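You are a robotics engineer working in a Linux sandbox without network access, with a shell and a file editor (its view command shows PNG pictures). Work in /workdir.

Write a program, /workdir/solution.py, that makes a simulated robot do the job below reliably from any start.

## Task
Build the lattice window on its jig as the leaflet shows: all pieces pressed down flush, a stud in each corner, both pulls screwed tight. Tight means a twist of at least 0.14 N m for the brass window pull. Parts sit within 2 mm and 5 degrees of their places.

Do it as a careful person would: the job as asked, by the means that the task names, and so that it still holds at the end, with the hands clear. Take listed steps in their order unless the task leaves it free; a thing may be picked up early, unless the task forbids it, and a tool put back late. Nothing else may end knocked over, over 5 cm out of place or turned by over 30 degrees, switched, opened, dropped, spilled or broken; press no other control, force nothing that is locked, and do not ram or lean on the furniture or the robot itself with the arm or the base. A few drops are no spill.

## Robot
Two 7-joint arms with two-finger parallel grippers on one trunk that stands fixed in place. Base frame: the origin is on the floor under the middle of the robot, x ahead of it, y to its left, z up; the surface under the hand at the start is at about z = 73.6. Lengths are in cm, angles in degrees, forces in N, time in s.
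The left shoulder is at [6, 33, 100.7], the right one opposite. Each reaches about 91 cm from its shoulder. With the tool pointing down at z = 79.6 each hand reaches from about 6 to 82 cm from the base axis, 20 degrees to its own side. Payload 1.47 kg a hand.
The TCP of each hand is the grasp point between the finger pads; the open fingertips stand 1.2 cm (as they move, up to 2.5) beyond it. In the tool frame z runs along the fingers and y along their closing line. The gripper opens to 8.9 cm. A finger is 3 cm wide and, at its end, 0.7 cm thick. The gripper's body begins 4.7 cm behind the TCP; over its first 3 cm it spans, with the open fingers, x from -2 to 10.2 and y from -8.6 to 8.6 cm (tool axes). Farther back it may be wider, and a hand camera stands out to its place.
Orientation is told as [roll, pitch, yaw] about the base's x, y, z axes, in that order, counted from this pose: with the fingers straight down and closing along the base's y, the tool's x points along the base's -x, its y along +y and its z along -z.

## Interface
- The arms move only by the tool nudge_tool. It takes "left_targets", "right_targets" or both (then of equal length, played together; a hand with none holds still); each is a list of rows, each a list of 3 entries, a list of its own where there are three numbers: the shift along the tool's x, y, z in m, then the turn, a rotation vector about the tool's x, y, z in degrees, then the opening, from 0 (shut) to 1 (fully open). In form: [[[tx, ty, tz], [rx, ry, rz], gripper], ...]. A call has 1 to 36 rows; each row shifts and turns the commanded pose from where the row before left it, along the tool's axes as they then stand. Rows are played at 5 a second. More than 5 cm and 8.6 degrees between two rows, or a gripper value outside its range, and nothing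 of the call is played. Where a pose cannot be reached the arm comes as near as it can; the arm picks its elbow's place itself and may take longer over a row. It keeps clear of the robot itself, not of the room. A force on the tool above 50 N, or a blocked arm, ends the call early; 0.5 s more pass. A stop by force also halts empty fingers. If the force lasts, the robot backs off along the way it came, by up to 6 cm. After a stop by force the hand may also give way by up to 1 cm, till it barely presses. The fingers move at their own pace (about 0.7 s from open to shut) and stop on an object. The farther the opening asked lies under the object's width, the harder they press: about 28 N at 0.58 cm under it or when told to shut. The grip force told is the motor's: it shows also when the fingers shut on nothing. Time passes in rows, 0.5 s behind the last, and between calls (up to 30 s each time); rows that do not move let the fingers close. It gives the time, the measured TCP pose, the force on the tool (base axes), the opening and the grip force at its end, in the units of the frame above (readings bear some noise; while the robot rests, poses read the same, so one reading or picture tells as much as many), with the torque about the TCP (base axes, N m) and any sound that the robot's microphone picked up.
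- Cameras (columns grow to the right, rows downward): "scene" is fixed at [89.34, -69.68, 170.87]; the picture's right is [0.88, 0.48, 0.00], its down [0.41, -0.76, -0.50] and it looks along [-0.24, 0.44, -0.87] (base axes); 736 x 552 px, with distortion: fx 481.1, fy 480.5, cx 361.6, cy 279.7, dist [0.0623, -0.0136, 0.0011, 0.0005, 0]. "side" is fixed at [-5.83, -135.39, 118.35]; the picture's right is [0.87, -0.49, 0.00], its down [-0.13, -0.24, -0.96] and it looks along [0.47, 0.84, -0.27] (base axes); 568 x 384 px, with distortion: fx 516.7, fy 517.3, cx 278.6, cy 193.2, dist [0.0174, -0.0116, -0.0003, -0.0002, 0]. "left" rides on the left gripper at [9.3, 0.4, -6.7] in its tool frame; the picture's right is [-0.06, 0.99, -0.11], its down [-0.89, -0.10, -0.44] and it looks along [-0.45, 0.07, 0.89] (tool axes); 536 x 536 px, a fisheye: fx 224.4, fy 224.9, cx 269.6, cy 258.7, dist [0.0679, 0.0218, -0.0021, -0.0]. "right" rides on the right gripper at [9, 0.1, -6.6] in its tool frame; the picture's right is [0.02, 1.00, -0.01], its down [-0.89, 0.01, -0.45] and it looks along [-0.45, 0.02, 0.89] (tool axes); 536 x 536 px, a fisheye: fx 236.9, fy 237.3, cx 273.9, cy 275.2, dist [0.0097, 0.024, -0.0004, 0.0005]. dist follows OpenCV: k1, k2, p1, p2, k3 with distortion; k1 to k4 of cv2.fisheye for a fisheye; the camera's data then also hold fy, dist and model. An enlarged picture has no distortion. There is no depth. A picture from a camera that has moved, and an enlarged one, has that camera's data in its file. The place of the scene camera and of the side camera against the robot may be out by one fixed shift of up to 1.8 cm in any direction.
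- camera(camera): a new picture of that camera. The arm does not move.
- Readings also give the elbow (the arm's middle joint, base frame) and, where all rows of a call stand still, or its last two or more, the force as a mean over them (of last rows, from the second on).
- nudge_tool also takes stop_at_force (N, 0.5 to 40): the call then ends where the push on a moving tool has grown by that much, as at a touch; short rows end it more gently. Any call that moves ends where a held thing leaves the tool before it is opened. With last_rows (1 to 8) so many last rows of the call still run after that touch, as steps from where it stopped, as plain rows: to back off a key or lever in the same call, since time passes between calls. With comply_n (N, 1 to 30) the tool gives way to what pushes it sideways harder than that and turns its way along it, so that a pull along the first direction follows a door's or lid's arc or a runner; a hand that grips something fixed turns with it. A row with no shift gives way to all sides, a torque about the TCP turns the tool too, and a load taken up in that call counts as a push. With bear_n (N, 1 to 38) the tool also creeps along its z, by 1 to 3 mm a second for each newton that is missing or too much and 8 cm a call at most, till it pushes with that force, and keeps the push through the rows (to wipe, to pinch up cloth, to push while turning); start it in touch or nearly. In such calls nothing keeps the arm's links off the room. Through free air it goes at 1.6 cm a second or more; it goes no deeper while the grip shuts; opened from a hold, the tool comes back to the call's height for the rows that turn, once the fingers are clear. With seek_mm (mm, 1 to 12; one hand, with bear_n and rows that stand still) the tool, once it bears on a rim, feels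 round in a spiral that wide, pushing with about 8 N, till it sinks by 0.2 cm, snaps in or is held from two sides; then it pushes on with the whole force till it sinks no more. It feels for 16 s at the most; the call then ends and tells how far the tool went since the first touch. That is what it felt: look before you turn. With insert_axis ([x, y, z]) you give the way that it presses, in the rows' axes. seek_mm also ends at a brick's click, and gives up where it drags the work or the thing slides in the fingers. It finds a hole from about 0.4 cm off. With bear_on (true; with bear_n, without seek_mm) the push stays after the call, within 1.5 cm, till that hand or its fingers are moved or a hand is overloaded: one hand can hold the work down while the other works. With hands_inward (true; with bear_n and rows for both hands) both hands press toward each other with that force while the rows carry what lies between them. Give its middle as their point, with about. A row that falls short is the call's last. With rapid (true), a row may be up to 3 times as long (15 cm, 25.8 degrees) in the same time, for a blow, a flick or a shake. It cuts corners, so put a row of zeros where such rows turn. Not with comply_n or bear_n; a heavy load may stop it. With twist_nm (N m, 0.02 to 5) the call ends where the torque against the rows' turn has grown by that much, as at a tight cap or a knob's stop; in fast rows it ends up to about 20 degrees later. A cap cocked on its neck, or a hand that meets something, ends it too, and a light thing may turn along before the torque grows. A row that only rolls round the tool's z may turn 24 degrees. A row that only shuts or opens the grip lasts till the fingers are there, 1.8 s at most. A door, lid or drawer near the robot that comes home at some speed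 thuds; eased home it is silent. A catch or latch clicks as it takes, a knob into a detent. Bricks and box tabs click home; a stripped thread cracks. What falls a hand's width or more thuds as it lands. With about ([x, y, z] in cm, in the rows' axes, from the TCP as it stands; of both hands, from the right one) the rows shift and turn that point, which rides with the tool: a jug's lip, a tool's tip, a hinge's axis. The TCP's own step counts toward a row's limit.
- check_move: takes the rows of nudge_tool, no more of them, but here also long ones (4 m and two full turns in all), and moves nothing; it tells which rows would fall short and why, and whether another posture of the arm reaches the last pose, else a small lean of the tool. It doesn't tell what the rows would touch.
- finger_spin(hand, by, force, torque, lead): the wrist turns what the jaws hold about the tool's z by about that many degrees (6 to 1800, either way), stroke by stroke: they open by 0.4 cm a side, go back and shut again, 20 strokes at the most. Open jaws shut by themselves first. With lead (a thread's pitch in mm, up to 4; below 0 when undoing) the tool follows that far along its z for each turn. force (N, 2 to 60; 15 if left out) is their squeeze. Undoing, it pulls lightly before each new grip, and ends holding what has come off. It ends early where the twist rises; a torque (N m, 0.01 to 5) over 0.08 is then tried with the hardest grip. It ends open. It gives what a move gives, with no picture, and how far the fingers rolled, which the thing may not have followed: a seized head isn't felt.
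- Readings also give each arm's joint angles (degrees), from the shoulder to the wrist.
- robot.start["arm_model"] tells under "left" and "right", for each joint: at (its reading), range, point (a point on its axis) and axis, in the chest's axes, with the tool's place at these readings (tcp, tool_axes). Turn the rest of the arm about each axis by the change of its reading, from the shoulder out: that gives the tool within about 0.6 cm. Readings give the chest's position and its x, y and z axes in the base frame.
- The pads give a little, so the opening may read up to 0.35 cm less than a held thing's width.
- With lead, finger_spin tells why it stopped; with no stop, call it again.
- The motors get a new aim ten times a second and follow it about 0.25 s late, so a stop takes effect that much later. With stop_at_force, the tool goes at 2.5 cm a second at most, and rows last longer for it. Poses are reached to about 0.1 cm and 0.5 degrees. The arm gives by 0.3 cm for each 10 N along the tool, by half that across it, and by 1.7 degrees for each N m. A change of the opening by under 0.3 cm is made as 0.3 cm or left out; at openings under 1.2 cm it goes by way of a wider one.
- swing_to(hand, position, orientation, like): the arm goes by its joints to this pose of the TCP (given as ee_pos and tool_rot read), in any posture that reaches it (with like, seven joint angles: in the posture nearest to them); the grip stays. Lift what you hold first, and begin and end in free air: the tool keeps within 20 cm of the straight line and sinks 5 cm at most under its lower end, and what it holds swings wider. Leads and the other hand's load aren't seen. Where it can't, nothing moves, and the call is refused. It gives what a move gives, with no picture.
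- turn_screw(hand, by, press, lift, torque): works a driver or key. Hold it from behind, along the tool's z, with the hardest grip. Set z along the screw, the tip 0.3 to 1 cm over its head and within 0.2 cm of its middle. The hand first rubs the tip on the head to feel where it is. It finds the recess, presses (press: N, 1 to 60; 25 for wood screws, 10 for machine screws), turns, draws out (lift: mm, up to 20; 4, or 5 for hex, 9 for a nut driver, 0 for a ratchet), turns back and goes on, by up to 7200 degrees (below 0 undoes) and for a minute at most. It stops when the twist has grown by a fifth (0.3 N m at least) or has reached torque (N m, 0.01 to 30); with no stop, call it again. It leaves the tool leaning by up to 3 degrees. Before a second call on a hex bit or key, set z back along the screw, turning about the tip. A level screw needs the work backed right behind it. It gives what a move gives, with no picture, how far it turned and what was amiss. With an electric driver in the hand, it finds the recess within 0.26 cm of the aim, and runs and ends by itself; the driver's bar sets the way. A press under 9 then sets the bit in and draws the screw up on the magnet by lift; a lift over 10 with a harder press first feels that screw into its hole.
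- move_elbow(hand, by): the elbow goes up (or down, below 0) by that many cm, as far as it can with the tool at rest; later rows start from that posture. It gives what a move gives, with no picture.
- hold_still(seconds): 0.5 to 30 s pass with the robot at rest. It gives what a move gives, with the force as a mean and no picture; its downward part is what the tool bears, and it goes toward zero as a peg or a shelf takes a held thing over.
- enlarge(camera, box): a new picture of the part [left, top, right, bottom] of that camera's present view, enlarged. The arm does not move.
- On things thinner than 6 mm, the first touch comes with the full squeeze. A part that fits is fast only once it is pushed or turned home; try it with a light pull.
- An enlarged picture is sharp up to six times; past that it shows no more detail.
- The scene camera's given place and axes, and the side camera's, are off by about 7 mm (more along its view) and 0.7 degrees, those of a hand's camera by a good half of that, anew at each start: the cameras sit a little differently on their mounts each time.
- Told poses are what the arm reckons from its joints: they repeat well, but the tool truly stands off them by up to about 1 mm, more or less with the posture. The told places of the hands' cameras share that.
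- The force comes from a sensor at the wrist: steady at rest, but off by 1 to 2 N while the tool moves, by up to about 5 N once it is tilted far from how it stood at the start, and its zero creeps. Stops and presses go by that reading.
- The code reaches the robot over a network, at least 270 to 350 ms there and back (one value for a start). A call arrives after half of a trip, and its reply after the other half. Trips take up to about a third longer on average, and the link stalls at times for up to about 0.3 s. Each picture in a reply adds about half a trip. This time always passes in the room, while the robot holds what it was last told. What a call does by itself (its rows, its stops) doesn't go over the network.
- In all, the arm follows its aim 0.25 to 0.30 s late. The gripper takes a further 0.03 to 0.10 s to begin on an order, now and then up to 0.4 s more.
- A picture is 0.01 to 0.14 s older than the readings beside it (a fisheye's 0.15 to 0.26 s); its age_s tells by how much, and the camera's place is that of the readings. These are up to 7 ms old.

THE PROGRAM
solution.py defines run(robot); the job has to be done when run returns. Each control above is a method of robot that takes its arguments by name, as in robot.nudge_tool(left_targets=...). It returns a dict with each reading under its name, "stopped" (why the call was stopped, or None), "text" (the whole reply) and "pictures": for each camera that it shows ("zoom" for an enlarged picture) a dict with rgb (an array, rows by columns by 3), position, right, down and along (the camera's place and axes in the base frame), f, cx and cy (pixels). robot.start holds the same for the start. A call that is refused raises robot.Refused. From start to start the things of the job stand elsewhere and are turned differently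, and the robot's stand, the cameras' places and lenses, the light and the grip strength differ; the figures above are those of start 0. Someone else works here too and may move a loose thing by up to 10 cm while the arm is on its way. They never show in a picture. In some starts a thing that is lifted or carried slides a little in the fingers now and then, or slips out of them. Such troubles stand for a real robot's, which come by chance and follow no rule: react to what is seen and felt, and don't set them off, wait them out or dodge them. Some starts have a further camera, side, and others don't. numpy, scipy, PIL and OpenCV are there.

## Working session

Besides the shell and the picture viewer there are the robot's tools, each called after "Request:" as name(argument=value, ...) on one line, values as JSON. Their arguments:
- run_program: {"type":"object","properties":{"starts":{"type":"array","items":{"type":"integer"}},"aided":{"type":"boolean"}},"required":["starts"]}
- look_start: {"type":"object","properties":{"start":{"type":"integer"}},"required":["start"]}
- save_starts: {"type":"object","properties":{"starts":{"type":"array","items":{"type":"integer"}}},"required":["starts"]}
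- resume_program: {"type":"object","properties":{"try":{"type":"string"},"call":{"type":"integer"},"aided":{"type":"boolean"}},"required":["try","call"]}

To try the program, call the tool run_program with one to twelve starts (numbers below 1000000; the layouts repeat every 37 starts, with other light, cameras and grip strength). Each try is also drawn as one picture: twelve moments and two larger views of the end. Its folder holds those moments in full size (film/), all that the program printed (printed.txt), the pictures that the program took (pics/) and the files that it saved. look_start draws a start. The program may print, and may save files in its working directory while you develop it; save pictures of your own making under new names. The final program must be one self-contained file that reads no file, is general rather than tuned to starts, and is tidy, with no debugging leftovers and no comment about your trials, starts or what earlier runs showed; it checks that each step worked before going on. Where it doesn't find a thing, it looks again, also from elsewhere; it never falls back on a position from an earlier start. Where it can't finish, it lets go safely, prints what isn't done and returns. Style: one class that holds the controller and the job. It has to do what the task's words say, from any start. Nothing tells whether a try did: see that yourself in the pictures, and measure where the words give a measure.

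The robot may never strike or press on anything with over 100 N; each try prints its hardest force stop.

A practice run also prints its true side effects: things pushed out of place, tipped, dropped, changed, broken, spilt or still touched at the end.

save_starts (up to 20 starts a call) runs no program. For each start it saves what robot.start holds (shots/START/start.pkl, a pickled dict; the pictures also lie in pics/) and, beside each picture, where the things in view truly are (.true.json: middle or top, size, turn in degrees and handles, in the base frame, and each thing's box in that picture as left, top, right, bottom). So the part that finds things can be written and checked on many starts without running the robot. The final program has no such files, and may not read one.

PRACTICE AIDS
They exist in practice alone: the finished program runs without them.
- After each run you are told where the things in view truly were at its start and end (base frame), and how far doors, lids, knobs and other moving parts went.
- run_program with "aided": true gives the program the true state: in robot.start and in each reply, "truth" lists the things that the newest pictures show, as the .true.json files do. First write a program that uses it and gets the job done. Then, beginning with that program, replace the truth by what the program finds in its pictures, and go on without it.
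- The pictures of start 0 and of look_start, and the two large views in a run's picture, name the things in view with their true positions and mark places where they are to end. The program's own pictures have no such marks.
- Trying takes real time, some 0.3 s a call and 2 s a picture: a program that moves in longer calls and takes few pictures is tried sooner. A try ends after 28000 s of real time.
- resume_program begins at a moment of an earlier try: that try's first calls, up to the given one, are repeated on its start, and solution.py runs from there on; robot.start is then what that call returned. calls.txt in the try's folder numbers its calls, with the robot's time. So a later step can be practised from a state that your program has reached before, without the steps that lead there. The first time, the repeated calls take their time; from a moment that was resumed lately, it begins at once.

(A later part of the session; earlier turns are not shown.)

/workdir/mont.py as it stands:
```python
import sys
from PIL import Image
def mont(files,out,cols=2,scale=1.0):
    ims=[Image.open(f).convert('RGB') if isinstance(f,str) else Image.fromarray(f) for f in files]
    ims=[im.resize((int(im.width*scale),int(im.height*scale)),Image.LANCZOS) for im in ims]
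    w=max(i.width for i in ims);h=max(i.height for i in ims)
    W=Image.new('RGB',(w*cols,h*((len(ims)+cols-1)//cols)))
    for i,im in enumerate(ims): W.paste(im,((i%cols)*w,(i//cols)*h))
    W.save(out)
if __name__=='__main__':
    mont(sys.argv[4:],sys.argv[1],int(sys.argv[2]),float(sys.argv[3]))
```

View /workdir/runs/069_start185/film.png

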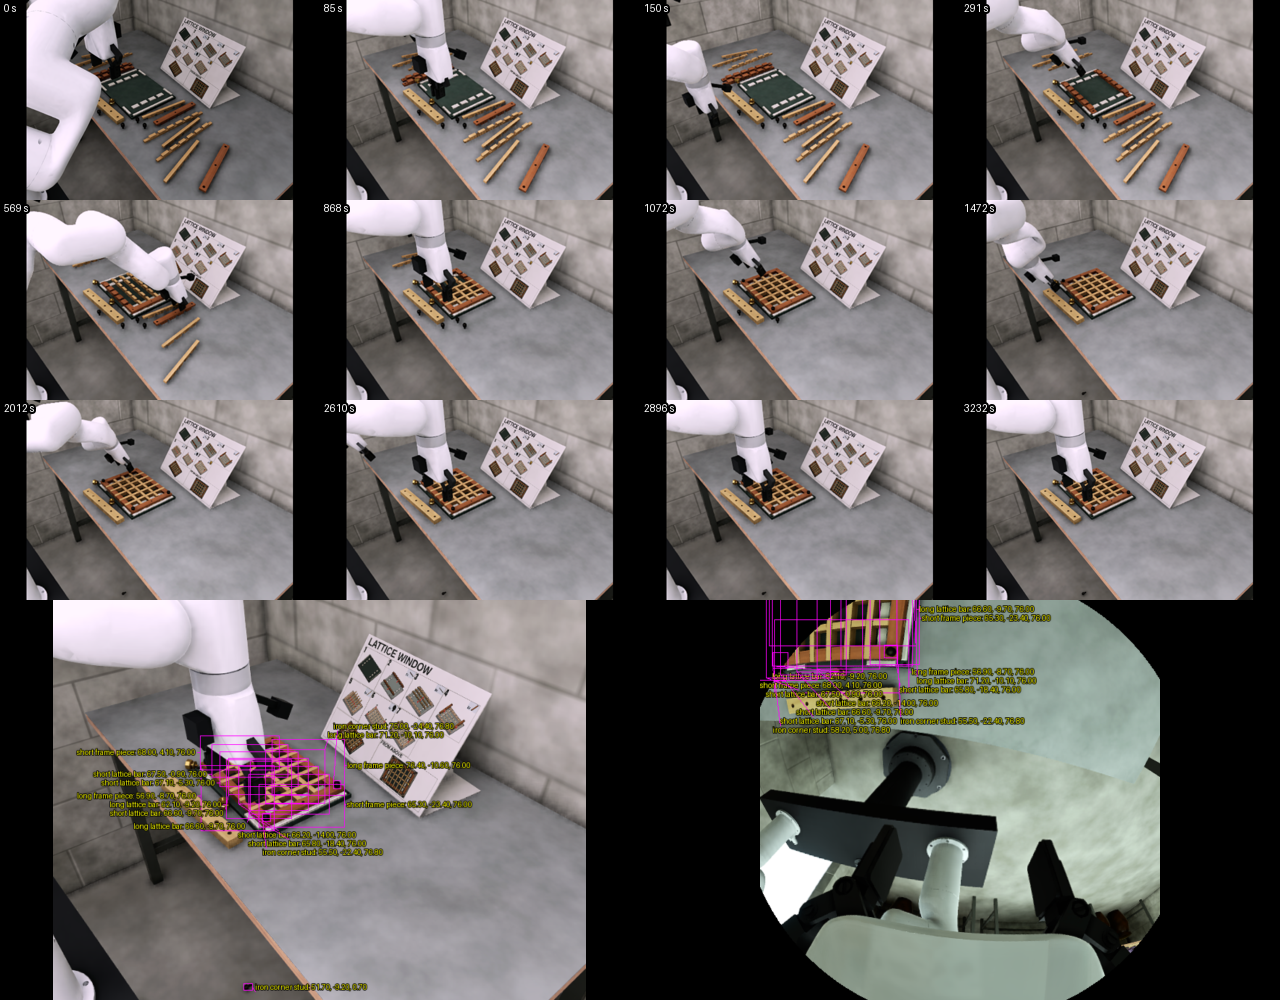

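```bash
cd /workdir && cat src/g_pieces.py src/i_job.py
```

```text
    # ------------------------------------------------------------ planning

    def obstacles(self, *ignored):
        things = [thing for thing in self.things if all(thing is not other for other in ignored)]
        return np.array(jig_prisms(self.jig) + [part for thing in things for part in prisms_of(thing)])

    def others(self, thing):
        return [other for other in self.things if other is not thing]

    def built(self):
        return [thing for thing in self.things if thing.place is not None]

    def loose(self, *shapes):
        return [thing for shape in shapes for thing in self.things
                if thing.shape is shape and thing.place is None]

    def free(self, shape):
        """The places that still wait for a shape."""
        return [place for kind, places in STEPS if kind is shape for place in places
                if all(thing.place is not place for thing in self.things)]

    def missing(self, shape):
        return (1 if shape is RACK else len(self.free(shape))) - len(self.loose(shape))

    def on_jig(self, thing):
        points = corners_of(thing.shape, inverse(self.jig) @ thing.pose)
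        return ((np.abs(points[:, :2]) < [12.2, 16.2]).all(1) & (points[:, 2] > 0)).mean() > 0.25

    def inside_jig(self, shape, pose):
        """Whether a pose is impossible, because it puts the middle of a shape into the jig's board."""
        x, y, z = apply(inverse(self.jig) @ pose, shape.height / 2 * Z)
        return abs(x) < 12 and abs(y) < 16 and z < 0.25

    def perched(self, thing):
        """Whether a piece lies on something other than the table."""
        return apply(thing.pose, HEIGHT / 2 * Z)[2] > self.table + 1.5

    def strain(self, hand, pose):
        """A cost that grows near the limits of the arm, and is infinite beyond them.

        The leaflet, the wall and the other, parked hand count as limits.
        """
        stretch = self.stretch(hand, pose)
        if not 17 < stretch < 64:
            return np.inf
        shoulder = apply(inverse(pose), self.shoulder(hand))
        twist, bend = abs(heading(-shoulder)), np.degrees(np.arccos(-shoulder[2] / norm(shoulder)))
        to_parked = PARKING * [1, -HANDS[hand], 1] - apply(pose, [0 * Z, -24.7 * Z])
        if (twist > 150 or bend < 25 or norm(to_parked[:, :2], axis=1).min() < 21
                or self.headroom(pose, hand_points(4.0))[:2].min() < 1):
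            return np.inf
        return 0.25 * max(0, stretch - 61.5) ** 2 + 0.03 * max(0, twist - 110) + 0.15 * max(0, 38 - bend)

    def best_opening(self, pose, width, obstacles, spares=(1.6, 1.1, 0.7, 0.45)):
        """The opening that leaves the fingers the most play at a grasp, and that play."""
        options = []
        for spare in spares:
            opening = round(width + spare, 2)
            points = apply(pose, hand_points(opening))
            floor = points[:, 2].min() - self.table + 0.15
            options.append((min(gap_to(obstacles, points), spare / 2, floor, 0.5), opening))
            if options[-1][0] >= min(spare / 2, 0.5):
                break
        return max(options)[::-1]

    def whim(self):
        """A random cost that makes the robot try other ways after setbacks."""
        return self.chance.uniform(0, max(self.setbacks - 1, 0))

    def piece_grasps(self, thing, leans=(0,)):
        """The ways in which either hand can take a piece as it lies.

        A grasp's reach is the tool's pose on the lying thing, its hold the pose on the gripped one.
        For a hemmed-in piece, slanting grasps take turns with dragging it free.
        """
        shape, obstacles, grasps = thing.shape, self.obstacles(thing), []
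        quarters = quarters_of(thing.pose)
        lying = inverse(rolled(shape, np.eye(4), quarters))
        width, height = (HEIGHT, shape.width) if quarters % 2 else (shape.width, HEIGHT)
        depths = (1.35, 0.95, 0.65) if shape.length > 25 else (1.05, 0.65)
        for along, yaw, pitch, lean in itertools.product(shape.teeth, (0, 180), (0, 10, 19, 28), leans):
            slant = round(height * np.sin(np.radians(lean)), 1)
            aslant = lying @ shift(0, slant / 2, 0) @ tipped(shape, np.eye(4), lean)
            pose = thing.pose @ aslant @ bar_grasp(along, yaw, pitch, 1.0, height)
            strains = {hand: self.strain(hand, pose) for hand in HANDS}
            for depth in depths if min(strains.values()) < np.inf else ():
                grip = bar_grasp(along, yaw, pitch, depth, height)
                reach, hold = aslant @ grip, lying @ grip
                opening, play = self.best_opening(thing.pose @ reach, width + abs(slant), obstacles)
                cost = (0.12 * abs(along) + 0.04 * pitch + 0.2 * abs(lean) + 2.5 * (depths[0] - depth)
                        + 40 * max(0, 0.45 - play) ** 2 + self.sight_cost(shape, hold) + self.whim())
                grasps += [Record(hand=hand, reach=reach, hold=hold, width=width, opening=opening,
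                                  cost=cost + strain)
                           for hand, strain in strains.items() if play > 0.04 and strain < np.inf]
                if play >= 0.45:
                    break
        if not grasps and leans == (0,) and self.setbacks % 2:
            return self.piece_grasps(thing, (-28, -19, -10, 10, 19, 28))
        grasps.sort(key=lambda grasp: grasp.cost)
        return self.relays(shape, grasps, quarters) if quarters else grasps

    def relays(self, shape, grasps, quarters):
        """The ways to take a rolled piece the right way up, in the air, from the hand that lifts it."""
        relays, points = [], hand_points(5.0)[::2]
        for first, along, yaw, pitch in itertools.product(grasps[:16], shape.teeth, (0, 180), (0, 10, 22)):
            hand, hold = "left" if first.hand == "right" else "right", bar_grasp(along, yaw, pitch, 1.05)
            if abs(along - apply(first.hold, 2 * Z)[0]) > 19:
                continue
            if cdist(apply(hold, points), apply(first.hold, points)).min() < 5:
                continue
            meetings = []
            for spin, side in itertools.product((0, -25, 25, 180, 155, 205), (1, -1)):
                meeting = (shift(48, 0, self.table + 19) @ turn(spin * Z)
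                           @ turn(side * (90 if quarters == 2 else 45) * X)
                           @ shift(-(along + first.hold[0, 3]) / 2, 0, 0))
                poses = {first.hand: meeting @ first.hold, hand: meeting @ hold}
                if all(pose[1, 2] * HANDS[name] < -0.4 and pose[2, 2] < 0.1 for name, pose in poses.items()):
                    meetings.append((sum(self.strain(*item) for item in poses.items()), meeting))
            strain, meeting = min(meetings, key=operator.itemgetter(0), default=(np.inf, None))
            if strain < np.inf:
                cost = first.cost + strain + 0.12 * abs(along) + 0.04 * pitch + self.sight_cost(shape, hold)
                relays.append(Record(hand=hand, hold=hold, width=shape.width, cost=cost,
                                     first=first, meeting=meeting))
        return sorted(relays, key=lambda relay: relay.cost)

    def sight_cost(self, shape, hold):
        """A cost for holding a short piece such that the camera can't well see its end."""
        return 0.06 * max(0, self.end_view("right", shape, hold) - 15) * (shape.length < 25)

    def piece_plan(self, shape, grasps, place):
        """The best of the grasps to set a piece into a place, tipped if the place is far off."""
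        best = Record(cost=np.inf)
        for grasp in grasps:
            if grasp.cost >= best.cost:
                break
            for end in (place, place @ turn(180 * Z)):
                for lean in (0, 7, 13, 19, 25, 30) if shape.length > 25 else (0,):
                    target = tipped(shape, end, lean * np.sign(end[0, 1]))
                    pose = self.jig @ target @ grasp.hold
                    cost = grasp.cost + 0.13 * lean + self.strain(grasp.hand, raised(pose, 1))
                    if cost < best.cost:
                        best = Record(cost=cost, grasp=grasp, place=place, target=target, lean=lean)
        return best

    def next_piece(self, shape):
        """Shares the free places out among the loose pieces, and gives the easiest move.

        A piece that lies on something comes first. One that no hand can both lift
        and place is laid on top of the lattice, for the other hand to fetch.
        """
        things, places = self.loose(shape), self.free(shape)
        grasps = [self.piece_grasps(thing) for thing in things]
        plans = [[self.piece_plan(shape, ways, place) for place in places] for ways in grasps]
        costs = np.array([[min(plan.cost, 30) + 0.0005 * norm(thing.pose - self.jig @ place) ** 2
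                           - 40 * self.perched(thing) + 100 * (not ways)
                           for plan, place in zip(row, places)]
                          for row, thing, ways in zip(plans, things, grasps)])
        row, column = min(zip(*linear_sum_assignment(costs)), key=lambda pair: costs[pair])
        plan = plans[row][column]
        if plan.cost > 12 and shape.length < 25 and not self.on_jig(things[row]):
            stage = min((shift(0, y, HEIGHT) for y in LONG_TEETH[1:-1]),
                        key=lambda stage: abs((self.jig @ stage)[1, 3]))
            detour = self.piece_plan(shape, grasps[row], stage)
            if detour.cost + 8 < plan.cost:
                plan, detour.place = detour, None
        return things[row], plan

    # ------------------------------------------------------------ the wooden pieces

    def sight_loose(self, hand, thing):
        """Looks at a thing from just above it; gives its pose, or None if it isn't there."""
        shape, others = thing.shape, self.others(thing)
        if shape.turned:
            view = self.look(hand, head_of(thing), 90)
            image = evidence_at(view, shape, others, head_of(thing))
            pose, score = track_turned(view, image, shape, thing.pose)
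            sharp = score > (0.55 if norm(pose - thing.pose) < 0.2 else 0.8)
            head = apply(thing.pose, shape.solids[-1])
            inside = silhouette(view, [head[head[:, 2] > head_of(thing)[2]]])
            filled = (image[inside] > -0.5).sum() > (0.85 - 0.04 * self.setbacks) * inside.sum()
        else:
            view = self.look(hand)
            pose, score = fit_wooden([view], shape, thing.pose, others)
            log("  ENDS", end_error(view, shape, pose, others)) if end_error(view, shape, pose, others) > 1.5 else None
            if end_error(view, shape, pose, others) > 2.5 + 0.4 * self.setbacks ** 2:
                return None
            sharp = score > 0.6
            filled = self.setbacks and fill_of([view], shape, thing.pose) > 0.98 - 0.03 * self.setbacks
        log("  seen", (pose - thing.pose)[:3, 3], turn_of(inverse(thing.pose) @ pose), score, filled) if score < 0.85 or norm((pose - thing.pose)[:3, 3]) > 0.2 else None
        return pose if sharp else thing.pose if filled else None

    def end_view(self, hand, shape, hold):
        """How far off the vertical a hand's camera sees the nearer end of a held piece."""
        camera = (hold @ self.mount[hand])[:3, 3]
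        return min(angle_between(camera - [end * shape.length / 2, 0, HEIGHT], Z) for end in (1, -1))

    def take(self, thing, grasp):
        """Comes down on a thing with two looks on the way, grips it and lifts it."""
        hand = grasp.hand
        log("take", thing.shape.name, hand, apply(grasp.reach, 2.5 * Z), round(angle_between((thing.pose @ grasp.reach)[:3, 2], -Z)), grasp.opening)
        self.use(hand)
        self.opening[hand] = grasp.opening
        stopped = self.travel(hand, backed(thing.pose @ grasp.reach, 6.5))
        seen = None if stopped else self.sight_loose(hand, thing)
        if seen is None:
            return False
        thing.pose, pose = seen, seen @ grasp.reach
        if self.settle(hand, backed(pose, 2.2)) or self.sight_loose(hand, thing) is None:
            return False
        stopped = self.line(hand, pose, 0.4, rest=1, stop_at_force=5)
        held = False
        if not stopped or norm((self.tool(hand) - pose)[:3, 3]) < 0.25:
            self.grip(hand, 0.0)
            held = self.holds(grasp)
            if not held:
                self.grip(hand, max(self.reading[hand + "_width"] + 0.5, grasp.opening))
        log("  closed", (stopped or "")[:60], self.reading[hand + "_width"], (self.tool(hand) - pose)[:3, 3])
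        lifts = [backed(self.aim[hand], rise) for rise in (0.3, 0.8, 1.5, 2.5, 3.7, 5)]
        return not self.play(hand, lifts) and held

    def hand_over(self, thing, relay):
        """Passes a held piece to the other hand, which so holds it the right way up."""
        giver, hand, shape = relay.first.hand, relay.hand, thing.shape
        hold = self.sight_held_piece(giver, self.look(giver), thing, relay.first.hold)
        goal = relay.meeting @ relay.hold
        self.opening[hand] = shape.width + 2.5
        if (self.travel(giver, relay.meeting @ hold, clearance=17, load=corners_of(shape, inverse(hold)))
                or self.travel(hand, goal @ shift(0, 0, -9), clearance=17)
                or self.line(hand, goal, 0.5, rest=1, stop_at_force=8)
                or abs(self.grip(hand, 0.0) - shape.width) > 0.4):
            giver, hand = hand, giver
        log("  handed", hand, self.reading["stopped"], [self.reading[h + k] for h in HANDS for k in ("_width", "_contact_force")])
        self.grip(giver, 5.0)
        self.line(giver, self.aim[giver] @ shift(0, 0, -9))
        self.active = giver
        self.use(hand)
        return hand == relay.hand

    def add_piece(self, shape):
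        """Moves one loose piece of a shape on towards its place; tells whether that worked."""
        thing, plan = self.next_piece(shape)
        log("plan", shape.name, plan.cost, *((plan.target[:3, 3], plan.lean) if plan.cost < np.inf else ()))
        if plan.cost == np.inf:
            self.drag(thing)
            return self.forget(thing)
        if quarters_of(thing.pose):
            held = self.take(thing, plan.grasp.first) and self.hand_over(thing, plan.grasp)
        else:
            held = self.take(thing, plan.grasp)
        done = held and self.set_piece(thing, plan) and (plan.place is None or self.press_piece(thing))
        return done or self.forget(thing)

    def forget(self, thing):
        """Drops what is known of a thing after a failed move, and reports that failure."""
        self.things = self.others(thing)
        self.forgotten.append(thing)
        return False

    def holds(self, grasp):
        return -0.25 < self.reading[grasp.hand + "_width"] - grasp.width < 0.45

    def sight_jig(self, view, hidden):
        """The jig's pose as this view shows it, from its guides and the pieces already on it."""
        built = self.built()
        loose = [thing for thing in self.things if thing.place is None or thing.shape.turned]
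        hidden = hidden | grown(covered(view, loose) | covered(view, loose, "dark"), 3)
< truncated lines 267-273 >
...inverse(self.jig) @ jig), share)
        return jig if share > 0.45 else self.jig

    def sight_held_piece(self, hand, view, thing, hold):
        """How the hand truly holds a piece, which may have slid or swung in the fingers."""
        shape = thing.shape
        sights = [(view, shape, grown(covered(view, self.others(thing)), 1))]
        guess = view.tool @ inverse(hold)
        pose, share = fit_outlines(sights, guess, [0.3, 0, 0, 0, 0, 0.5], (0.6, 0.3, 0.15))
        log("  in hand", (hold @ inverse(view.tool) @ pose)[:3, 3], turn_of(hold @ inverse(view.tool) @ pose), share)
        slid = abs((inverse(guess) @ pose)[0, 3]) > 0.012 * self.end_view(hand, shape, hold)
        fits = [(pose if slid and share > 0.8 else guess, max(share + 0.08, 0.8))]
        for slide, swing in itertools.product((0, -1, 1), (0, -5, 5, -11, 11)) if share < 0.88 else ():
            guess = view.tool @ shift(slide, 0, 2) @ turn(swing * Y) @ shift(0, 0, -2) @ inverse(hold)
            fits.append(fit_outlines(sights, guess, [0.6, 0.05, 0.3, 0.5, 4, 0.5], (0.6, 0.4, 0.25, 0.12)))
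        pose, share = max(fits, key=lambda fit: fit[1])
        log("  SLID", (hold @ inverse(view.tool) @ pose)[:3, 3], turn_of(hold @ inverse(view.tool) @ pose), share) if len(fits) > 1 else None
        return inverse(pose) @ view.tool

    def set_piece(self, thing, plan):
        """Carries a held piece over its place, lines it up by sight, lowers it and lets go."""
        hand, hold, shape = plan.grasp.hand, plan.grasp.hold, thing.shape
        long = shape.length > 25
        hover = 1.6 if long else 2.4
        over = raised(self.jig @ plan.target @ hold, hover + 2)
        if self.travel(hand, over, step=3.0, load=corners_of(shape, inverse(hold))):
            return False
        for attempt in range(3):
            if not self.holds(plan.grasp):
                return False
            view = self.look(hand)
            hold = self.sight_held_piece(hand, view, thing, plan.grasp.hold)
            thing.pose = view.tool @ inverse(hold)
            stray = self.chance.uniform(-0.1, 0.1, 2) * (attempt + self.setbacks > 1)
            goal = self.sight_jig(view, ~view.clear) @ shift(*stray, 0) @ plan.target @ hold
            self.settle(hand, raised(goal, hover))
            if not self.holds(plan.grasp):
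                return False
            self.line(hand, raised(goal, -0.1), 0.2, stop_at_force=8 if long else 5)
            left = (self.tool(hand) - goal)[2, 3] if long else self.seek(hand, goal, 0.3)
            log("  lowered", "left", left, (self.tool(hand) - goal)[:2, 3], self.reading[hand + "_contact_force"], self.reading.get("sound"))
            if left < 0.6 or attempt == 2:
                break
            self.line(hand, raised(goal, hover + 1), 1.0, rest=2)
        held = self.holds(plan.grasp)
        self.release(hand, shape.width + (1.5 if plan.lean else 0.9))
        if held:
            thing.place, thing.pose = plan.place, self.jig @ plan.target
            self.place_jig(self.jig)
        return held

    def seek(self, hand, goal, enough):
        """Bears down and feels round until a held part sinks in; gives the height left to the goal."""
        idle, down = self.force(hand), (-goal[2, :3]).tolist()
        for _ in range(3):
            offset = (self.tool(hand) - goal)[:3, 3]
            if offset[2] > enough and norm(offset[:2]) < 0.8:
                before = (self.tool(hand) - goal)[:3, 3] # log
                if not self.play(hand, [self.aim[hand]] * 2, bear_n=8, seek_mm=5, insert_axis=down):
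                    self.relax(hand, idle)
                log("  SOUGHT", before, (self.tool(hand) - goal)[:3, 3], (self.reading["stopped"] or "")[30:40], self.force(hand) - idle)
        return (self.tool(hand) - goal)[2, 3]

    def relax(self, hand, idle):
        """Gives way until the hand hardly pushes on anything."""
        for _ in range(5):
            push = self.force(hand) - idle
            if norm(push) > 2.5:
                self.play(hand, [shift(*push / max(norm(push) / 0.7, 18)) @ self.aim[hand]] * 2)
                self.aim[hand] = self.tool(hand)

    def release(self, hand, opening, rise=3.0):
        self.grip(hand, opening)
        self.line(hand, backed(self.aim[hand], rise), 0.8)

    def fingertips_on(self, frame, points, obstacles, room):
        """The easiest hand, and its pose in a level frame, to set shut fingertips on one of the points."""
        options, pitches = [(np.inf, None, None)], (0, 10, 20, 30, 38)
        for hand, point, yaw, pitch in itertools.product(HANDS, points, range(0, 360, 30), pitches):
            pose = tool_pose(point, yaw, pitch) @ shift(1.4 if pitch else 0, 0, -tip_depth(0))
            strain = self.strain(hand, frame @ pose)
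            if strain < np.inf and gap_to(obstacles, apply(frame @ pose, hand_points(0.0))) > room:
                swing = norm(turn_of(inverse(self.aim[hand]) @ frame @ pose))
                cost = 0.002 * pitch ** 2 + 0.01 * swing + 0.3 * norm(point[:2]) + 2 * (hand != self.active)
                options.append((strain + cost, hand, pose))
        return min(options, key=operator.itemgetter(0))[1:]

    def press(self, thing, point):
        """Presses shut fingertips on a point of a built-in part; gives how proud of it they stop.

        A part that sticks in its seat is pressed harder, one that lies on top of it is not.
        """
        obstacles = np.array([part for part in self.obstacles(thing)
                              if part[7] > apply(thing.pose, point)[2] + 0.1] + jig_prisms(self.jig))
        hand, pose = self.fingertips_on(thing.pose, [point], obstacles, 0.4)
        if hand is None:
            return np.nan
        self.use(hand)
        pose = thing.pose @ pose
        self.opening[hand] = 0.0
        self.travel(hand, raised(pose, 1.8))
        for force in (12, 25):
            self.line(hand, raised(pose, -0.5 - force / 7), 0.35, stop_at_force=force)
            proud = apply(self.tool(hand), hand_points(0.0))[:, 2].min() - apply(thing.pose, point)[2]
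            log("  press", hand, apply(thing.place, point), "pitch", angle_between(pose[:3, 2], -Z), "proud", proud, self.reading[hand + "_contact_force"], self.reading.get("sound")) if abs(proud) > 0.07 or thing.shape.turned else None
            if not 0.08 < proud < (1.2 if thing.shape is STUD else 0.4):
                break
        self.line(hand, raised(self.aim[hand], 2), 1.0)
        return proud

    def drag(self, thing):
        """Slides a thing that no hand can grasp into the open, under shut fingertips."""
        shape, obstacles = thing.shape, self.obstacles(thing)
        corners = corners_of(shape, thing.pose)
        middle = head_of(thing) if shape.turned else apply(thing.pose, HEIGHT / 2 * Z)
        along = thing.pose[:3, 2 if shape.turned else 0]
        frame = shift(*middle[:2], corners[:, 2].max()) @ turn(heading(along) * Z)

        def worth(move):
            gaps = [gap_to(obstacles, corners + share * move) for share in (0.25, 0.5, 0.75, 1)]
            remote = norm((middle + move - self.jig[:3, 3] + 5 * X) * [1, 0.5, 0])
            tips_over = shape.width < 1.5 and norm(np.cross(along, move)) > 0.3 * norm(move)
            return (min(gaps[-1], 1.5) + 5 * min(0, *gaps) - 0.7 * tips_over
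                    - 0.1 * (0.5 * norm(move) + remote + self.whim()))

        move = max((distance * (frame @ turn(yaw * Z))[:3, 0]
                    for distance in (1.5, 2.5, 4, 5.5) for yaw in np.arange(0, 360, 7.5)), key=worth)
        points = box((0,) if shape.turned else shape.teeth, (0, -0.4, 0.4), (0,))
        hand, pose = self.fingertips_on(frame, points, obstacles, 0.15)
        log("DRAG", shape.name, middle, move, hand)
        if hand is None:
            return
        self.use(hand)
        self.opening[hand] = 0.0
        self.travel(hand, raised(frame @ pose, 1.5))
        self.line(hand, raised(frame @ pose, -1.5), 0.2, stop_at_force=3)
        self.line(hand, shift(*move) @ self.aim[hand], 0.15, rest=1, bear_n=3)
        log("  dragged", self.reading[hand + "_contact_force"], (self.tool(hand) - frame @ pose)[:3, 3])
        self.line(hand, raised(self.aim[hand], 2), 0.4)

    def press_piece(self, thing):
        """Presses a piece down near both ends; tells whether it is flush there."""
        ends = [[sign * (thing.shape.length / 2 - 3.5), 0, HEIGHT] for sign in (1, -1)]
        return all(seated(self.press(thing, end)) for end in ends)


    # ------------------------------------------------------------ screwing a pull in

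    def strokes(self, thing):
        """The hand that screws a pull in, its pose at the start of a stroke and the stroke's angle."""
        options = []
        for hand, pitch, span in itertools.product(HANDS, (0, 10, 18, 26), (180, 90, 45)):
            hold = tool_pose((PULL.head + 0.15) * Z, 0, pitch) @ shift(0, 0, -1.8)
            for first in range(0, 360, 10):
                poses = [shift(*thing.pose[:3, 3]) @ turn(angle * Z) @ hold
                         for angle in np.linspace(first, first - span, 7)]
                cost = max(self.strain(hand, pose) for pose in poses) + 0.05 * pitch + 60 / span
                options.append((cost + 0.2 * (hand != self.active), hand, poses[0], span))
        return min(options, key=operator.itemgetter(0))[1:]

    def twist(self, hand, point):
        """The torque (N m) on a hand about the upright through a point."""
        lever = (self.tool(hand)[:3, 3] - point) / 100
        return self.reading[hand + "_wrist_torque"][2] + np.cross(lever, self.force(hand))[2]

    def stroke(self, hand, start, axis, angle, span):
        """Turns a gripped pull on from an angle, slowly once it binds; gives the angle reached."""
        twist, idle = 0.0, self.twist(hand, axis)
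        if all(abs(self.grip(hand, 0.0) - PULL.width) > 0.5 for _ in range(2)):
            return None
        while twist < TIGHT + 0.05 and angle < span:
            if twist < 0.06:
                angles = np.linspace(angle, span, int(span - angle) // 3 + 2)[1:]
                if not self.play(hand, [spun(start, axis, -at) for at in angles], twist_nm=0.08):
                    return span
                angle = norm(turn_of(inverse(start) @ self.tool(hand)))
            angle += 2
            self.play(hand, [spun(start, axis, -angle)] * 3)
            twist = self.twist(hand, axis) - idle
        return angle

    def screw(self, thing):
        """Turns a pull in, stroke by stroke; tells whether it is tight.

        The sensor's zero drifts as the wrist turns, so the twist that counts
        is the one that vanishes when the fingers open.
        """
        hand, start, span = self.strokes(thing)
        axis = thing.pose[:3, 3].copy()
        log("screw", hand, angle_between(start[:3, 2], -Z), span)
        self.use(hand)
        self.opening[hand] = 3.7
        if self.travel(hand, raised(start, 2.5)) or self.line(hand, start, 0.4, rest=2, stop_at_force=6):
            return False
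        angle = total = twist = 0.0
        while twist < TIGHT and total < 6 * 360:
            angle = self.stroke(hand, start, axis, angle, span)
            if angle is None:
                break
            gripped = self.twist(hand, axis)
            self.grip(hand, 3.7)
            twist = gripped - self.twist(hand, axis)
            log("  stroke", total + angle, twist) if abs(twist) > 0.06 or angle < span else None
            back = 45 * (angle // 45) * (twist < TIGHT)
            self.play(hand, [spun(start, axis, min(at, back) - angle) for at in np.arange(0, back + 8, 7.5)])
            self.realign(hand)
            angle, total = angle - back, total + back
        self.release(hand, 3.7)
        print(f"A pull was turned up to a twist of {twist:.2f} N m.")
        return twist >= TIGHT

    # ------------------------------------------------------------ the whole job

    def let_go(self):
        """Lowers whatever a hand still holds until it rests on something, and opens."""
        for hand in HANDS:
            if self.opening[hand] == 0 and self.reading[hand + "_width"] > 0.4:
                drop = self.table + 2.5 - self.aim[hand][2, 3]
                self.line(hand, raised(self.aim[hand], drop), 0.4, stop_at_force=4)
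                self.release(hand, self.reading[hand + "_width"] + 1.2)

    def advance(self):
        """Makes one move in the first step that isn't done; tells whether it worked."""
        shape = next(shape for shape, _ in STEPS if self.free(shape))
        move = self.clearing_move()
        if move:
            return self.move_turned(*move)
        if not self.loose(shape):
            return False
        done = self.add_turned(shape) if shape.turned else self.add_piece(shape)
        return done and self.window_whole()

    def window_whole(self):
        """Looks whether every part that has been built in is in its place."""
        view = self.look_down(self.active, self.jig[0, 3] - 4, self.jig[1, 3], 27)
        return all(still_there([view], thing, self.others(thing)) for thing in self.built())

    def build_on(self):
        """Brings the window one part further; after a move that fails it looks at everything again."""
        count, self.setbacks = len(self.built()), 0
        for _ in range(24):
            try:
                done = self.advance()
            except self.robot.Refused as refusal:
                print("A move was refused:", refusal)
                done = False
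            if not done:
                self.let_go()
                if self.setbacks == MOST_SETBACKS:
                    break
                self.setbacks += 1
                log("SETBACK", self.setbacks)
                print(f"A move for part {count + 1} failed; looking at everything again.")
                self.survey()
            if len(self.built()) > count:
                return True
        return False

    def build(self):
        """Goes through the leaflet's steps in their order, as far as they can be done."""
        for hand in HANDS:
            self.park(hand)
        if not self.locate_jig():
            print("The jig was not found.")
            return
        self.survey()
        while any(self.free(shape) for shape, _ in STEPS) and self.build_on():
            pass

    def finish(self):
        """Lets go, takes the hands clear and reports."""
        self.let_go()
        for hand in HANDS:
            self.park(hand)
            self.grip(hand, FULL_OPENING)
        left = [f"{len(self.free(shape))} x {shape.name}" for shape, _ in STEPS if self.free(shape)]
        print("Not built in: " + ", ".join(left) + "." if left else "The window is built.")


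def run(robot):
    builder = WindowBuilder(robot)
    try:
        builder.build()
    except robot.Refused as refusal:
        print("A move was refused:", refusal)
    finally:
        builder.finish()
```

```bash
cd /workdir && sed -n 258,278p src/g_pieces.py && cat src/h_small.py && cat dev.py
```

```text
    def holds(self, grasp):
        return -0.25 < self.reading[grasp.hand + "_width"] - grasp.width < 0.45

    def sight_jig(self, view, hidden):
        """The jig's pose as this view shows it, from its guides and the pieces already on it."""
        built = self.built()
        loose = [thing for thing in self.things if thing.place is None or thing.shape.turned]
        hidden = hidden | grown(covered(view, loose) | covered(view, loose, "dark"), 3)
        sights = [(view, GUIDES, hidden | grown(covered(view, built), 2))]
        solids = [apply(thing.place, solid) for thing in built if not thing.shape.turned
                  for solid in thing.shape.solids]
        if solids:
            sights.append((view, Record(solids=solids, material="warm", spacing=0.4), hidden))
        jig, share = fit_outlines(sights, self.jig, [0.2, 0.2, 0.02, 0.1, 0.1, 0.3], (0.35, 0.2, 0.12))
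        log("  jig seen", (jig - self.jig)[:3, 3], turn_of(inverse(self.jig) @ jig), share)
        return jig if share > 0.45 else self.jig

    def sight_held_piece(self, hand, view, thing, hold):
        """How the hand truly holds a piece, which may have slid or swung in the fingers."""
        shape = thing.shape

    # ------------------------------------------------------------ the studs and pulls

    def turned_grasps(self, thing):
        """The ways in which either hand can take a stud or pull by its head, as it lies."""
        shape, obstacles, grasps = thing.shape, self.obstacles(thing), []
        for spin, pitch in itertools.product(range(0, 360, 15), range(-180, 180, 5)):
            frame = thing.pose @ tool_pose(shape.head * Z, spin, pitch)
            lean = angle_between(frame[:3, 2], -Z)
            if lean > 63 or abs(frame[2, 1]) > 0.25:
                continue
            strains = {hand: self.strain(hand, frame @ shift(0, 0, -2)) for hand in HANDS}
            for side, depth in shape.grips if min(strains.values()) < np.inf else ():
                hold = tool_pose(shape.head * Z, 0, pitch) @ shift(-side, 0, depth - 2.5)
                pose = thing.pose @ turn(spin * Z) @ hold
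                opening, play = self.best_opening(pose, shape.width + 0.1, obstacles)
                cost = 0.03 * lean + 6 * abs(frame[2, 1]) + self.head_cost(side, depth, play)
                grasps += [Record(hand=hand, reach=turn(spin * Z) @ hold, hold=hold, width=shape.width,
                                  opening=opening, cost=cost + strain + self.swing_cost(hand, pose))
                           for hand, strain in strains.items() if play > 0.04 and strain < np.inf]
        best = {}
        for grasp in sorted(grasps, key=lambda grasp: grasp.cost):
            best.setdefault((grasp.hand, grasp.hold.tobytes()), grasp)
        return list(best.values())

    def swing_cost(self, hand, pose):
        """A small cost for turning the camera away from pointing outwards."""
        return 0.004 * abs(heading(-apply(inverse(pose), self.shoulder(hand))))

    def askew_grasps(self, thing):
        """Grasps at any angle to a lying stud or pull, good only for laying it down elsewhere."""
        obstacles, grasps = self.obstacles(thing), []
        points = corners_of(thing.shape, thing.pose)
        for yaw, pitch, (side, depth) in itertools.product(range(0, 360, 10), (0, 20), thing.shape.grips):
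            pose = tool_pose(head_of(thing), yaw, pitch) @ shift(-side, 0, depth - 2.5)
            x, y, z = apply(inverse(pose), points).T
            between = y[(np.abs(x) < 1.7) & (z < 2.6)]
            pose, width = pose @ shift(0, (between.max() + between.min()) / 2, 0), np.ptp(between)
            opening, play = self.best_opening(pose, round(width, 1), obstacles)
            hold = inverse(thing.pose) @ pose
            cost = 0.03 * pitch + width + self.head_cost(side, depth, play)
            grasps += [Record(hand=hand, reach=hold, hold=hold, width=width, opening=opening,
                              cost=cost + self.strain(hand, pose) + self.swing_cost(hand, pose))
                       for hand in HANDS if play > 0.04]
        return sorted(grasps, key=lambda grasp: grasp.cost)

    def head_cost(self, side, depth, play):
        """A cost for taking a head near the edge of the pads, or with little room."""
        return 0.8 * abs(side) + 3 * max(0, 0.6 - depth) + 40 * max(0, 0.45 - play) ** 2 + self.whim()

    def turned_plan(self, thing, grasps, targets):
        """The best grasp and target for a stud or pull; the fingers may stop it short of a seat."""
        obstacles, best = self.obstacles(thing), Record(cost=np.inf)
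        seats = [(target, target.pose @ turn(spin * Z)) for target in targets for spin in target.spins]
        for grasp, (target, seat) in itertools.product(grasps, seats):
            if grasp.cost + target.cost >= best.cost:
                continue
            pose = seat @ grasp.hold
            short = max(0, target.surface + 0.17 - apply(pose, 2.5 * Z)[2] + 1.5 * abs(pose[2, 0]))
            pose, lean = raised(pose, short), np.degrees(np.arccos(np.clip(-pose[2, 2], -1, 1)))
            if short > target.leeway or lean > 63:
                continue
            cost = (grasp.cost + target.cost + 0.03 * lean + 2 * short
                    + self.strain(grasp.hand, pose) + self.swing_cost(grasp.hand, pose))
            if cost < best.cost:
                opening, play = self.best_opening(raised(pose, 0.2), round(grasp.width, 1) + 0.1, obstacles)
                cost += 40 * max(0, 0.35 - play) ** 2 + self.whim()
                if cost < best.cost and play > 0.2:
                    best = Record(cost=cost, grasp=grasp, target=target, seat=raised(seat, short),
                                  short=short, opening=opening)
        return best

    def window_holes(self, shape):
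        return [hole(shape, self.jig @ place, 0, place) for place in self.free(shape)]

    def rack_mouths(self):
        return [apply(rack.pose, top) for rack in self.loose(RACK) for top in RACK_HOLES]

    def in_rack(self, thing):
        return any(norm(apply(thing.pose, thing.shape.pin * Z) - top) < 0.7 for top in self.rack_mouths())

    def rack_holes(self, thing):
        """The rack's empty holes; none for a thing that is in one already."""
        heads = [head_of(other) for other in self.others(thing) if other.shape.turned]
        return [hole(thing.shape, shift(*top - thing.shape.pin * Z), 5 + 0.04 * abs(top[1]))
                for top in self.rack_mouths()
                if not self.in_rack(thing) and all(norm(head - top - Z) > 2.3 for head in heads)]

    def beds(self, thing):
        """Free spots to lay a stud or pull on its side, such that a leaning hand can take it up."""
        shape, obstacles, spots = thing.shape, self.obstacles(thing), []
        leaning = tool_pose(shape.head * Z, 0, -35) @ shift(0.9, 0, -2.4)
        for x, y in itertools.product(range(-9, 4, 3), range(-42, 43, 3)):
            spot = apply(self.jig, [x, y, 0 if abs(y) < 17 else -BOARD])
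            if gap_to(obstacles, spot + lathe((0, 0.3), (1.5, 0.3), (3, 0.3))) > 0.25:
                for yaw in range(0, 360, 30):
                    pose = axis_pose(shape, spot + 1.3 * Z, turn(yaw * Z)[:3, 0]) @ leaning
                    cost = min(self.strain(hand, pose) + 3 * self.swing_cost(hand, pose) for hand in HANDS)
                    if cost < 4 and gap_to(obstacles, apply(pose, hand_points(4.0))) > 0.5:
                        spots.append((cost + 0.04 * abs(y) + self.whim(), yaw, *spot))
        beds = []
        for (cost, yaw, *spot), tilt in itertools.product(sorted(spots)[:40], (90, 106)):
            pose = turn(yaw * Z) @ turn(tilt * Y) @ shift(0, 0, -shape.head)
            pose = shift(*spot) @ raised(pose, -corners_of(shape, pose)[:, 2].min())
            beds.append(Record(pose=pose, place=None, surface=spot[2], leeway=0.55, spins=(0, 180),
                               cost=12 + cost + 0.02 * tilt, mouth=None))
        return beds

    def next_move(self, thing, goals):
        """A move into one of the goals, else to the rack, else onto its side for a better grasp."""
        grasps = self.turned_grasps(thing)
        plan = self.turned_plan(thing, grasps, goals + self.rack_holes(thing))
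        if plan.cost > 16:
            grasps += self.askew_grasps(thing) if abs(thing.pose[2, 2]) < 0.95 else []
            plan = min(plan, self.turned_plan(thing, grasps, self.beds(thing)), key=lambda plan: plan.cost)
        return plan

    def skirt(self, hand, goal):
        """Carries a small part round the window, whose cells it could not be fetched out of."""
        start, end = apply(inverse(self.jig), [self.aim[hand][:3, 3], goal[:3, 3]])[:, :2]
        corners = [np.array([-14.5, side * 18.5]) for side in (1, -1)]
        beside = np.array([end[0], np.sign(end[1]) * 18.5])
        routes = [[*way, *last] for count in range(3) for way in itertools.permutations(corners, count)
                  for last in ([], [beside])]

        def length(route):
            legs = list(zip([start] + route, route + [end]))
            crossed = sum((np.abs(np.linspace(a, b, 40)) < [9, 12.5]).all(1).any() for a, b in legs)
            return sum(norm(b - a) + 1 for a, b in legs) + 100 * crossed

        for point in min(routes, key=length):
            via = shift(*self.jig[:3, :2] @ (point - end)) @ goal
            via[2, 3] = self.table + 9
            if self.stretch(hand, via) < 64:
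                self.travel(hand, via, step=3.0)

    def set_turned(self, thing, plan):
        """Carries a held stud or pull to its target and lets go.

        It is put back if its pin isn't felt to point down, or won't go in.
        """
        hand, hold, shape, target = plan.grasp.hand, plan.grasp.hold, thing.shape, plan.target
        seat, depth = plan.seat, shape.pin - plan.short
        if target.place is not None:
            seat = shift(*(self.jig @ target.place - target.pose)[:3, 3]) @ seat
            self.skirt(hand, seat @ hold)
        if self.travel(hand, raised(seat @ hold, depth + 2.2), step=3.0) or not self.holds(plan.grasp):
            return False
        if target.mouth is not None:
            mouth = apply(seat, depth * Z)
            view = self.look(hand, mouth + 1.5 * Z, 80)
            hidden = grown(silhouette(view, shape.solids, view.tool @ inverse(hold)), 4)
            seat = shift(*find_hole(view, mouth, hidden)) @ seat
            if target.place is not None:
                early = self.touch_beside(hand, raised(seat @ hold, depth))
                if early < -0.3:
                    return self.put_back(thing, plan.grasp)
                hold = fit_held_turned(view, shape, raised(hold, early))
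        goal = seat @ hold
        self.settle(hand, raised(goal, depth + 0.5))
        if not self.holds(plan.grasp):
            return False
        threaded = shape is PULL and target.place is not None
        if not (threaded and self.dip(hand, raised(goal, depth - 0.16))):
            self.line(hand, goal, 0.2, rest=1, stop_at_force=4)
            log("  lowered", (self.tool(hand) - goal)[:3, 3], "of", depth, self.reading[hand + "_contact_force"])
            if target.mouth is not None and self.seek(hand, goal, min(0.55, depth - 0.2)) > depth - 0.2:
                return self.put_back(thing, plan.grasp)
        held, plan.strayed = self.holds(plan.grasp), norm((self.tool(hand) - goal)[:2, 3]) > 0.45
        self.release(hand, plan.opening)
        thing.pose = raised(seat, -plan.short)
        return held

    def touch_beside(self, hand, pose):
        """Sets the tip of a held part on the wood beside its hole; gives how much too early it touches."""
        pose = pose @ shift(0, 0.8, 0)
        self.line(hand, raised(pose, 1.0), 0.5, rest=2)
        touched = self.line(hand, raised(pose, -0.6), 0.12, stop_at_force=3)
        early = (self.tool(hand) - pose)[2, 3] if touched else -np.inf
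        log("  beside", early, bool(touched), self.force(hand))
        self.line(hand, raised(self.aim[hand], 0.8), 0.4)
        return early

    def dip(self, hand, pose):
        """Dips the tip of a held pull into its hole; tells whether it met nothing.

        It is best dropped from there: its thread catches with a jerk, which
        a firm grip would pass on to the window.
        """
        idle = self.force(hand)
        stopped = self.line(hand, pose, 0.17, rest=3, stop_at_force=4)
        log("  DIP", (self.tool(hand) - pose)[:3, 3], self.force(hand) - idle, bool(stopped))
        return not stopped and norm(self.force(hand) - idle) < 1.3

    def put_back(self, thing, grasp):
        """Sets a held thing down where it came from, and reports that failure."""
        log("PUT BACK")
        hand, pose = grasp.hand, thing.pose @ grasp.reach
        self.skirt(hand, pose)
        self.travel(hand, raised(pose, 2.5))
        self.line(hand, pose, 0.2, stop_at_force=4)
        self.release(hand, grasp.opening)
        return False

    def move_turned(self, thing, plan):
        """Carries out a move of a stud or pull; tells whether it worked."""
        log("move", thing.shape.name, plan.cost, "from", head_of(thing), thing.pose[:3, 2], "to", plan.seat[:3, 3], plan.seat[:3, 2], plan.short, plan.opening)
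        moved = self.take(thing, plan.grasp) and self.set_turned(thing, plan)
        if moved and plan.target.place is not None and not plan.strayed:
            return self.fasten(thing, plan.target.place)
        return moved and self.inspect(thing) > FAINT or self.forget(thing)

    def fasten(self, thing, place):
        """Presses a stud home or screws a pull tight; tells whether it then is at its proper height."""
        thing.place, thing.pose = place, self.jig @ place
        if thing.shape is PULL and not self.screw(thing):
            return self.forget(thing)
        return seated(self.press(thing, thing.shape.height * Z) + 0.08) or self.forget(thing)

    def add_turned(self, shape):
        """Moves one loose stud or pull on towards a hole in the window.

        A pull that already stands in its hole may have taken the thread, and is not lifted.
        """
        for thing, place in itertools.product(self.loose(shape), self.free(shape)):
            x, y, z = apply(inverse(self.jig @ place), head_of(thing)) - shape.head * Z
            if np.hypot(x, y) < 0.4 and z < (0.65 if shape is PULL else 1.1) and thing.pose[2, 2] > 0.96:
                log("LODGED", shape.name, x, y, z)
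                return self.fasten(thing, place)
        moves = [(thing, self.next_move(thing, self.window_holes(shape))) for thing in self.loose(shape)]
        thing, plan = min(moves, key=lambda move: move[1].cost)
        if plan.cost == np.inf:
            self.drag(thing)
            return self.forget(thing)
        return self.move_turned(thing, plan)

    def clearing_move(self):
        """A move of a stud or pull that stands on the jig or touches a loose piece, if there is one."""
        pieces = [part for thing in self.loose(*PIECES) for part in prisms_of(thing)]
        for thing in self.loose(PULL) + self.loose(STUD) if pieces else ():
            touching = gap_to(np.array(pieces), corners_of(thing.shape, thing.pose)) < 0.2
            if self.on_jig(thing) or touching and abs(thing.pose[2, 2]) > 0.3:
                plan = self.next_move(thing, [])
                if plan.cost < (np.inf if self.on_jig(thing) else 22):
                    return thing, plan
        return None
import glob, json, os
from PIL import Image
open('/tmp/all_src.py','w').write(''.join(open(f).read() for f in sorted(glob.glob('/workdir/src/*.py')))); exec(compile(open('/tmp/all_src.py').read(),'/tmp/all_src.py','exec'))
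from mont import mont
np.set_printoptions(precision=2,suppress=True,linewidth=160)
def loadpic(path):
    p=json.load(open(path.replace('.png','.json'))); p['rgb']=np.array(Image.open(path).convert('RGB')); return p
def draw(view,items,scale=1,img=None):
    im=np.ascontiguousarray(view.rgb.astype(np.uint8)) if img is None else img
    im=cv2.resize(im,None,fx=scale,fy=scale,interpolation=cv2.INTER_CUBIC)
    for solids,pose in items:
        for s in solids:
            px=(project(view,rim(view,apply(pose,s),0.5)[0])+0.5)*scale-0.5
            cv2.polylines(im,[np.round(px*8).astype(np.int32)],True,(0,255,255),1,cv2.LINE_AA,3)
    return im
import pickle
def runviews(run,idx=None):
    V=pickle.load(open(run+'/views.pkl','rb'))
    fa=[f for f in sorted(glob.glob(run+'/pics/*.png'),key=lambda f:int(os.path.basename(f).split('_')[0])) if not os.path.basename(f).startswith('000')]
    fs=[]
    for d in V[::-1]:
        while True:
            f=fa.pop(); j=json.load(open(f.replace('.png','.json')))
            if abs(j['cx']-d['cx'])<1e-6 and abs(j['f']-d['f'])<1e-6: break
        fs.insert(0,f)
    out=[]
    for i in (range(len(V)) if idx is None else idx):
        d=V[i]; v=make_view(loadpic(fs[i])); assert abs(v.lens['cx']-d['cx'])<1e-6
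        v.pose=d['pose']; v.tool=d['tool']; v.clear=np.unpackbits(d['clear'])[:v.clear.size].reshape(v.clear.shape)>0; v.meta=d; v.file=fs[i]; v.index=i; out.append(v)
    return out
def log(*a): print(*[round(x,2) if isinstance(x,float) else x for x in a])
def truth(start):
    seen={}
    for f in glob.glob(f'/workdir/shots/{start}/pics/*.true.json'):
        for th in json.load(open(f))['things']: seen[(th['name'],tuple(th['centre']))]=th
    return list(seen.values())
SH={s.name:s for s in [RACK]+[s for s,_ in STEPS]}
def things(v): return [Record(shape=SH[n],pose=p,place=(inverse(v.meta['jig'])@p if q else None)) for n,p,q in v.meta['things']]
def at(run,*clocks):
    run=sorted(glob.glob('/workdir/runs/'+run.rstrip('/')+'*'))[0]
    V=pickle.load(open(run+'/views.pkl','rb')); c=np.array([d['clock'] for d in V])
    return runviews(run,[int(np.abs(c-t).argmin()) for t in clocks])
def idx(run,*ii): return runviews(sorted(glob.glob('/workdir/runs/'+run.rstrip('/')+'*'))[0],ii)
def show(ims,cols=None,size=None):
    if size: ims=[cv2.resize(i,(size,size),interpolation=cv2.INTER_AREA) for i in ims]
    cols=cols or len(ims); ims=list(ims)+[np.zeros_like(ims[0])]*(-len(ims)%cols)
    Image.fromarray(np.vstack([np.hstack(ims[i:i+cols]) for i in range(0,len(ims),cols)]).astype(np.uint8)).save('/workdir/m1.png')
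def crop(v,point,cm,items=(),size=260,img=None):
    c=project(v,point); h=cm*v.lens['f']/norm(point-v.pose[:3,3]); k=size/2/h
    M=np.array([[k,0,size/2-k*c[0]],[0,k,size/2-k*c[1]]])
    im=cv2.warpAffine(np.clip(v.rgb if img is None else img,0,255).astype(np.uint8),M,(size,size),flags=cv2.INTER_CUBIC)
    for solids,pose in items:
        for s in solids:
            px=project(v,rim(v,apply(pose,s),0.5)[0])*k+M[:,2]
            cv2.polylines(im,[np.round(px*8).astype(np.int32)],True,(0,255,255),1,cv2.LINE_AA,3)
    return im
def offline(start,ck=None,view=None):
    """a builder with no robot, from a checkpoint or from a logged view"""
    st=pickle.load(open(f'/workdir/shots/{start}/start.pkl','rb'))
    R=Record(start=st,camera=lambda camera:st)
    b=WindowBuilder(R)
    if ck:
        d=pickle.load(open(ck,'rb')); T=[(n,p,q) for n,p,q,r in d.pop('things')]; b.__dict__.update(d)
    else:
        m=view.meta; b.jig,b.table,b.leaflet=m['jig'],m['table'],m['leaflet']; T=[(n,p,inverse(b.jig)@p if q else None) for n,p,q in m['things']]
    P=dict((s.name,p) for s,p in STEPS)
    b.things=[Record(shape=SH[n],pose=p,place=None if q is None else min(P[n],key=lambda x:norm((x-q)[:3,3]))) for n,p,q in T]
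    return b
```

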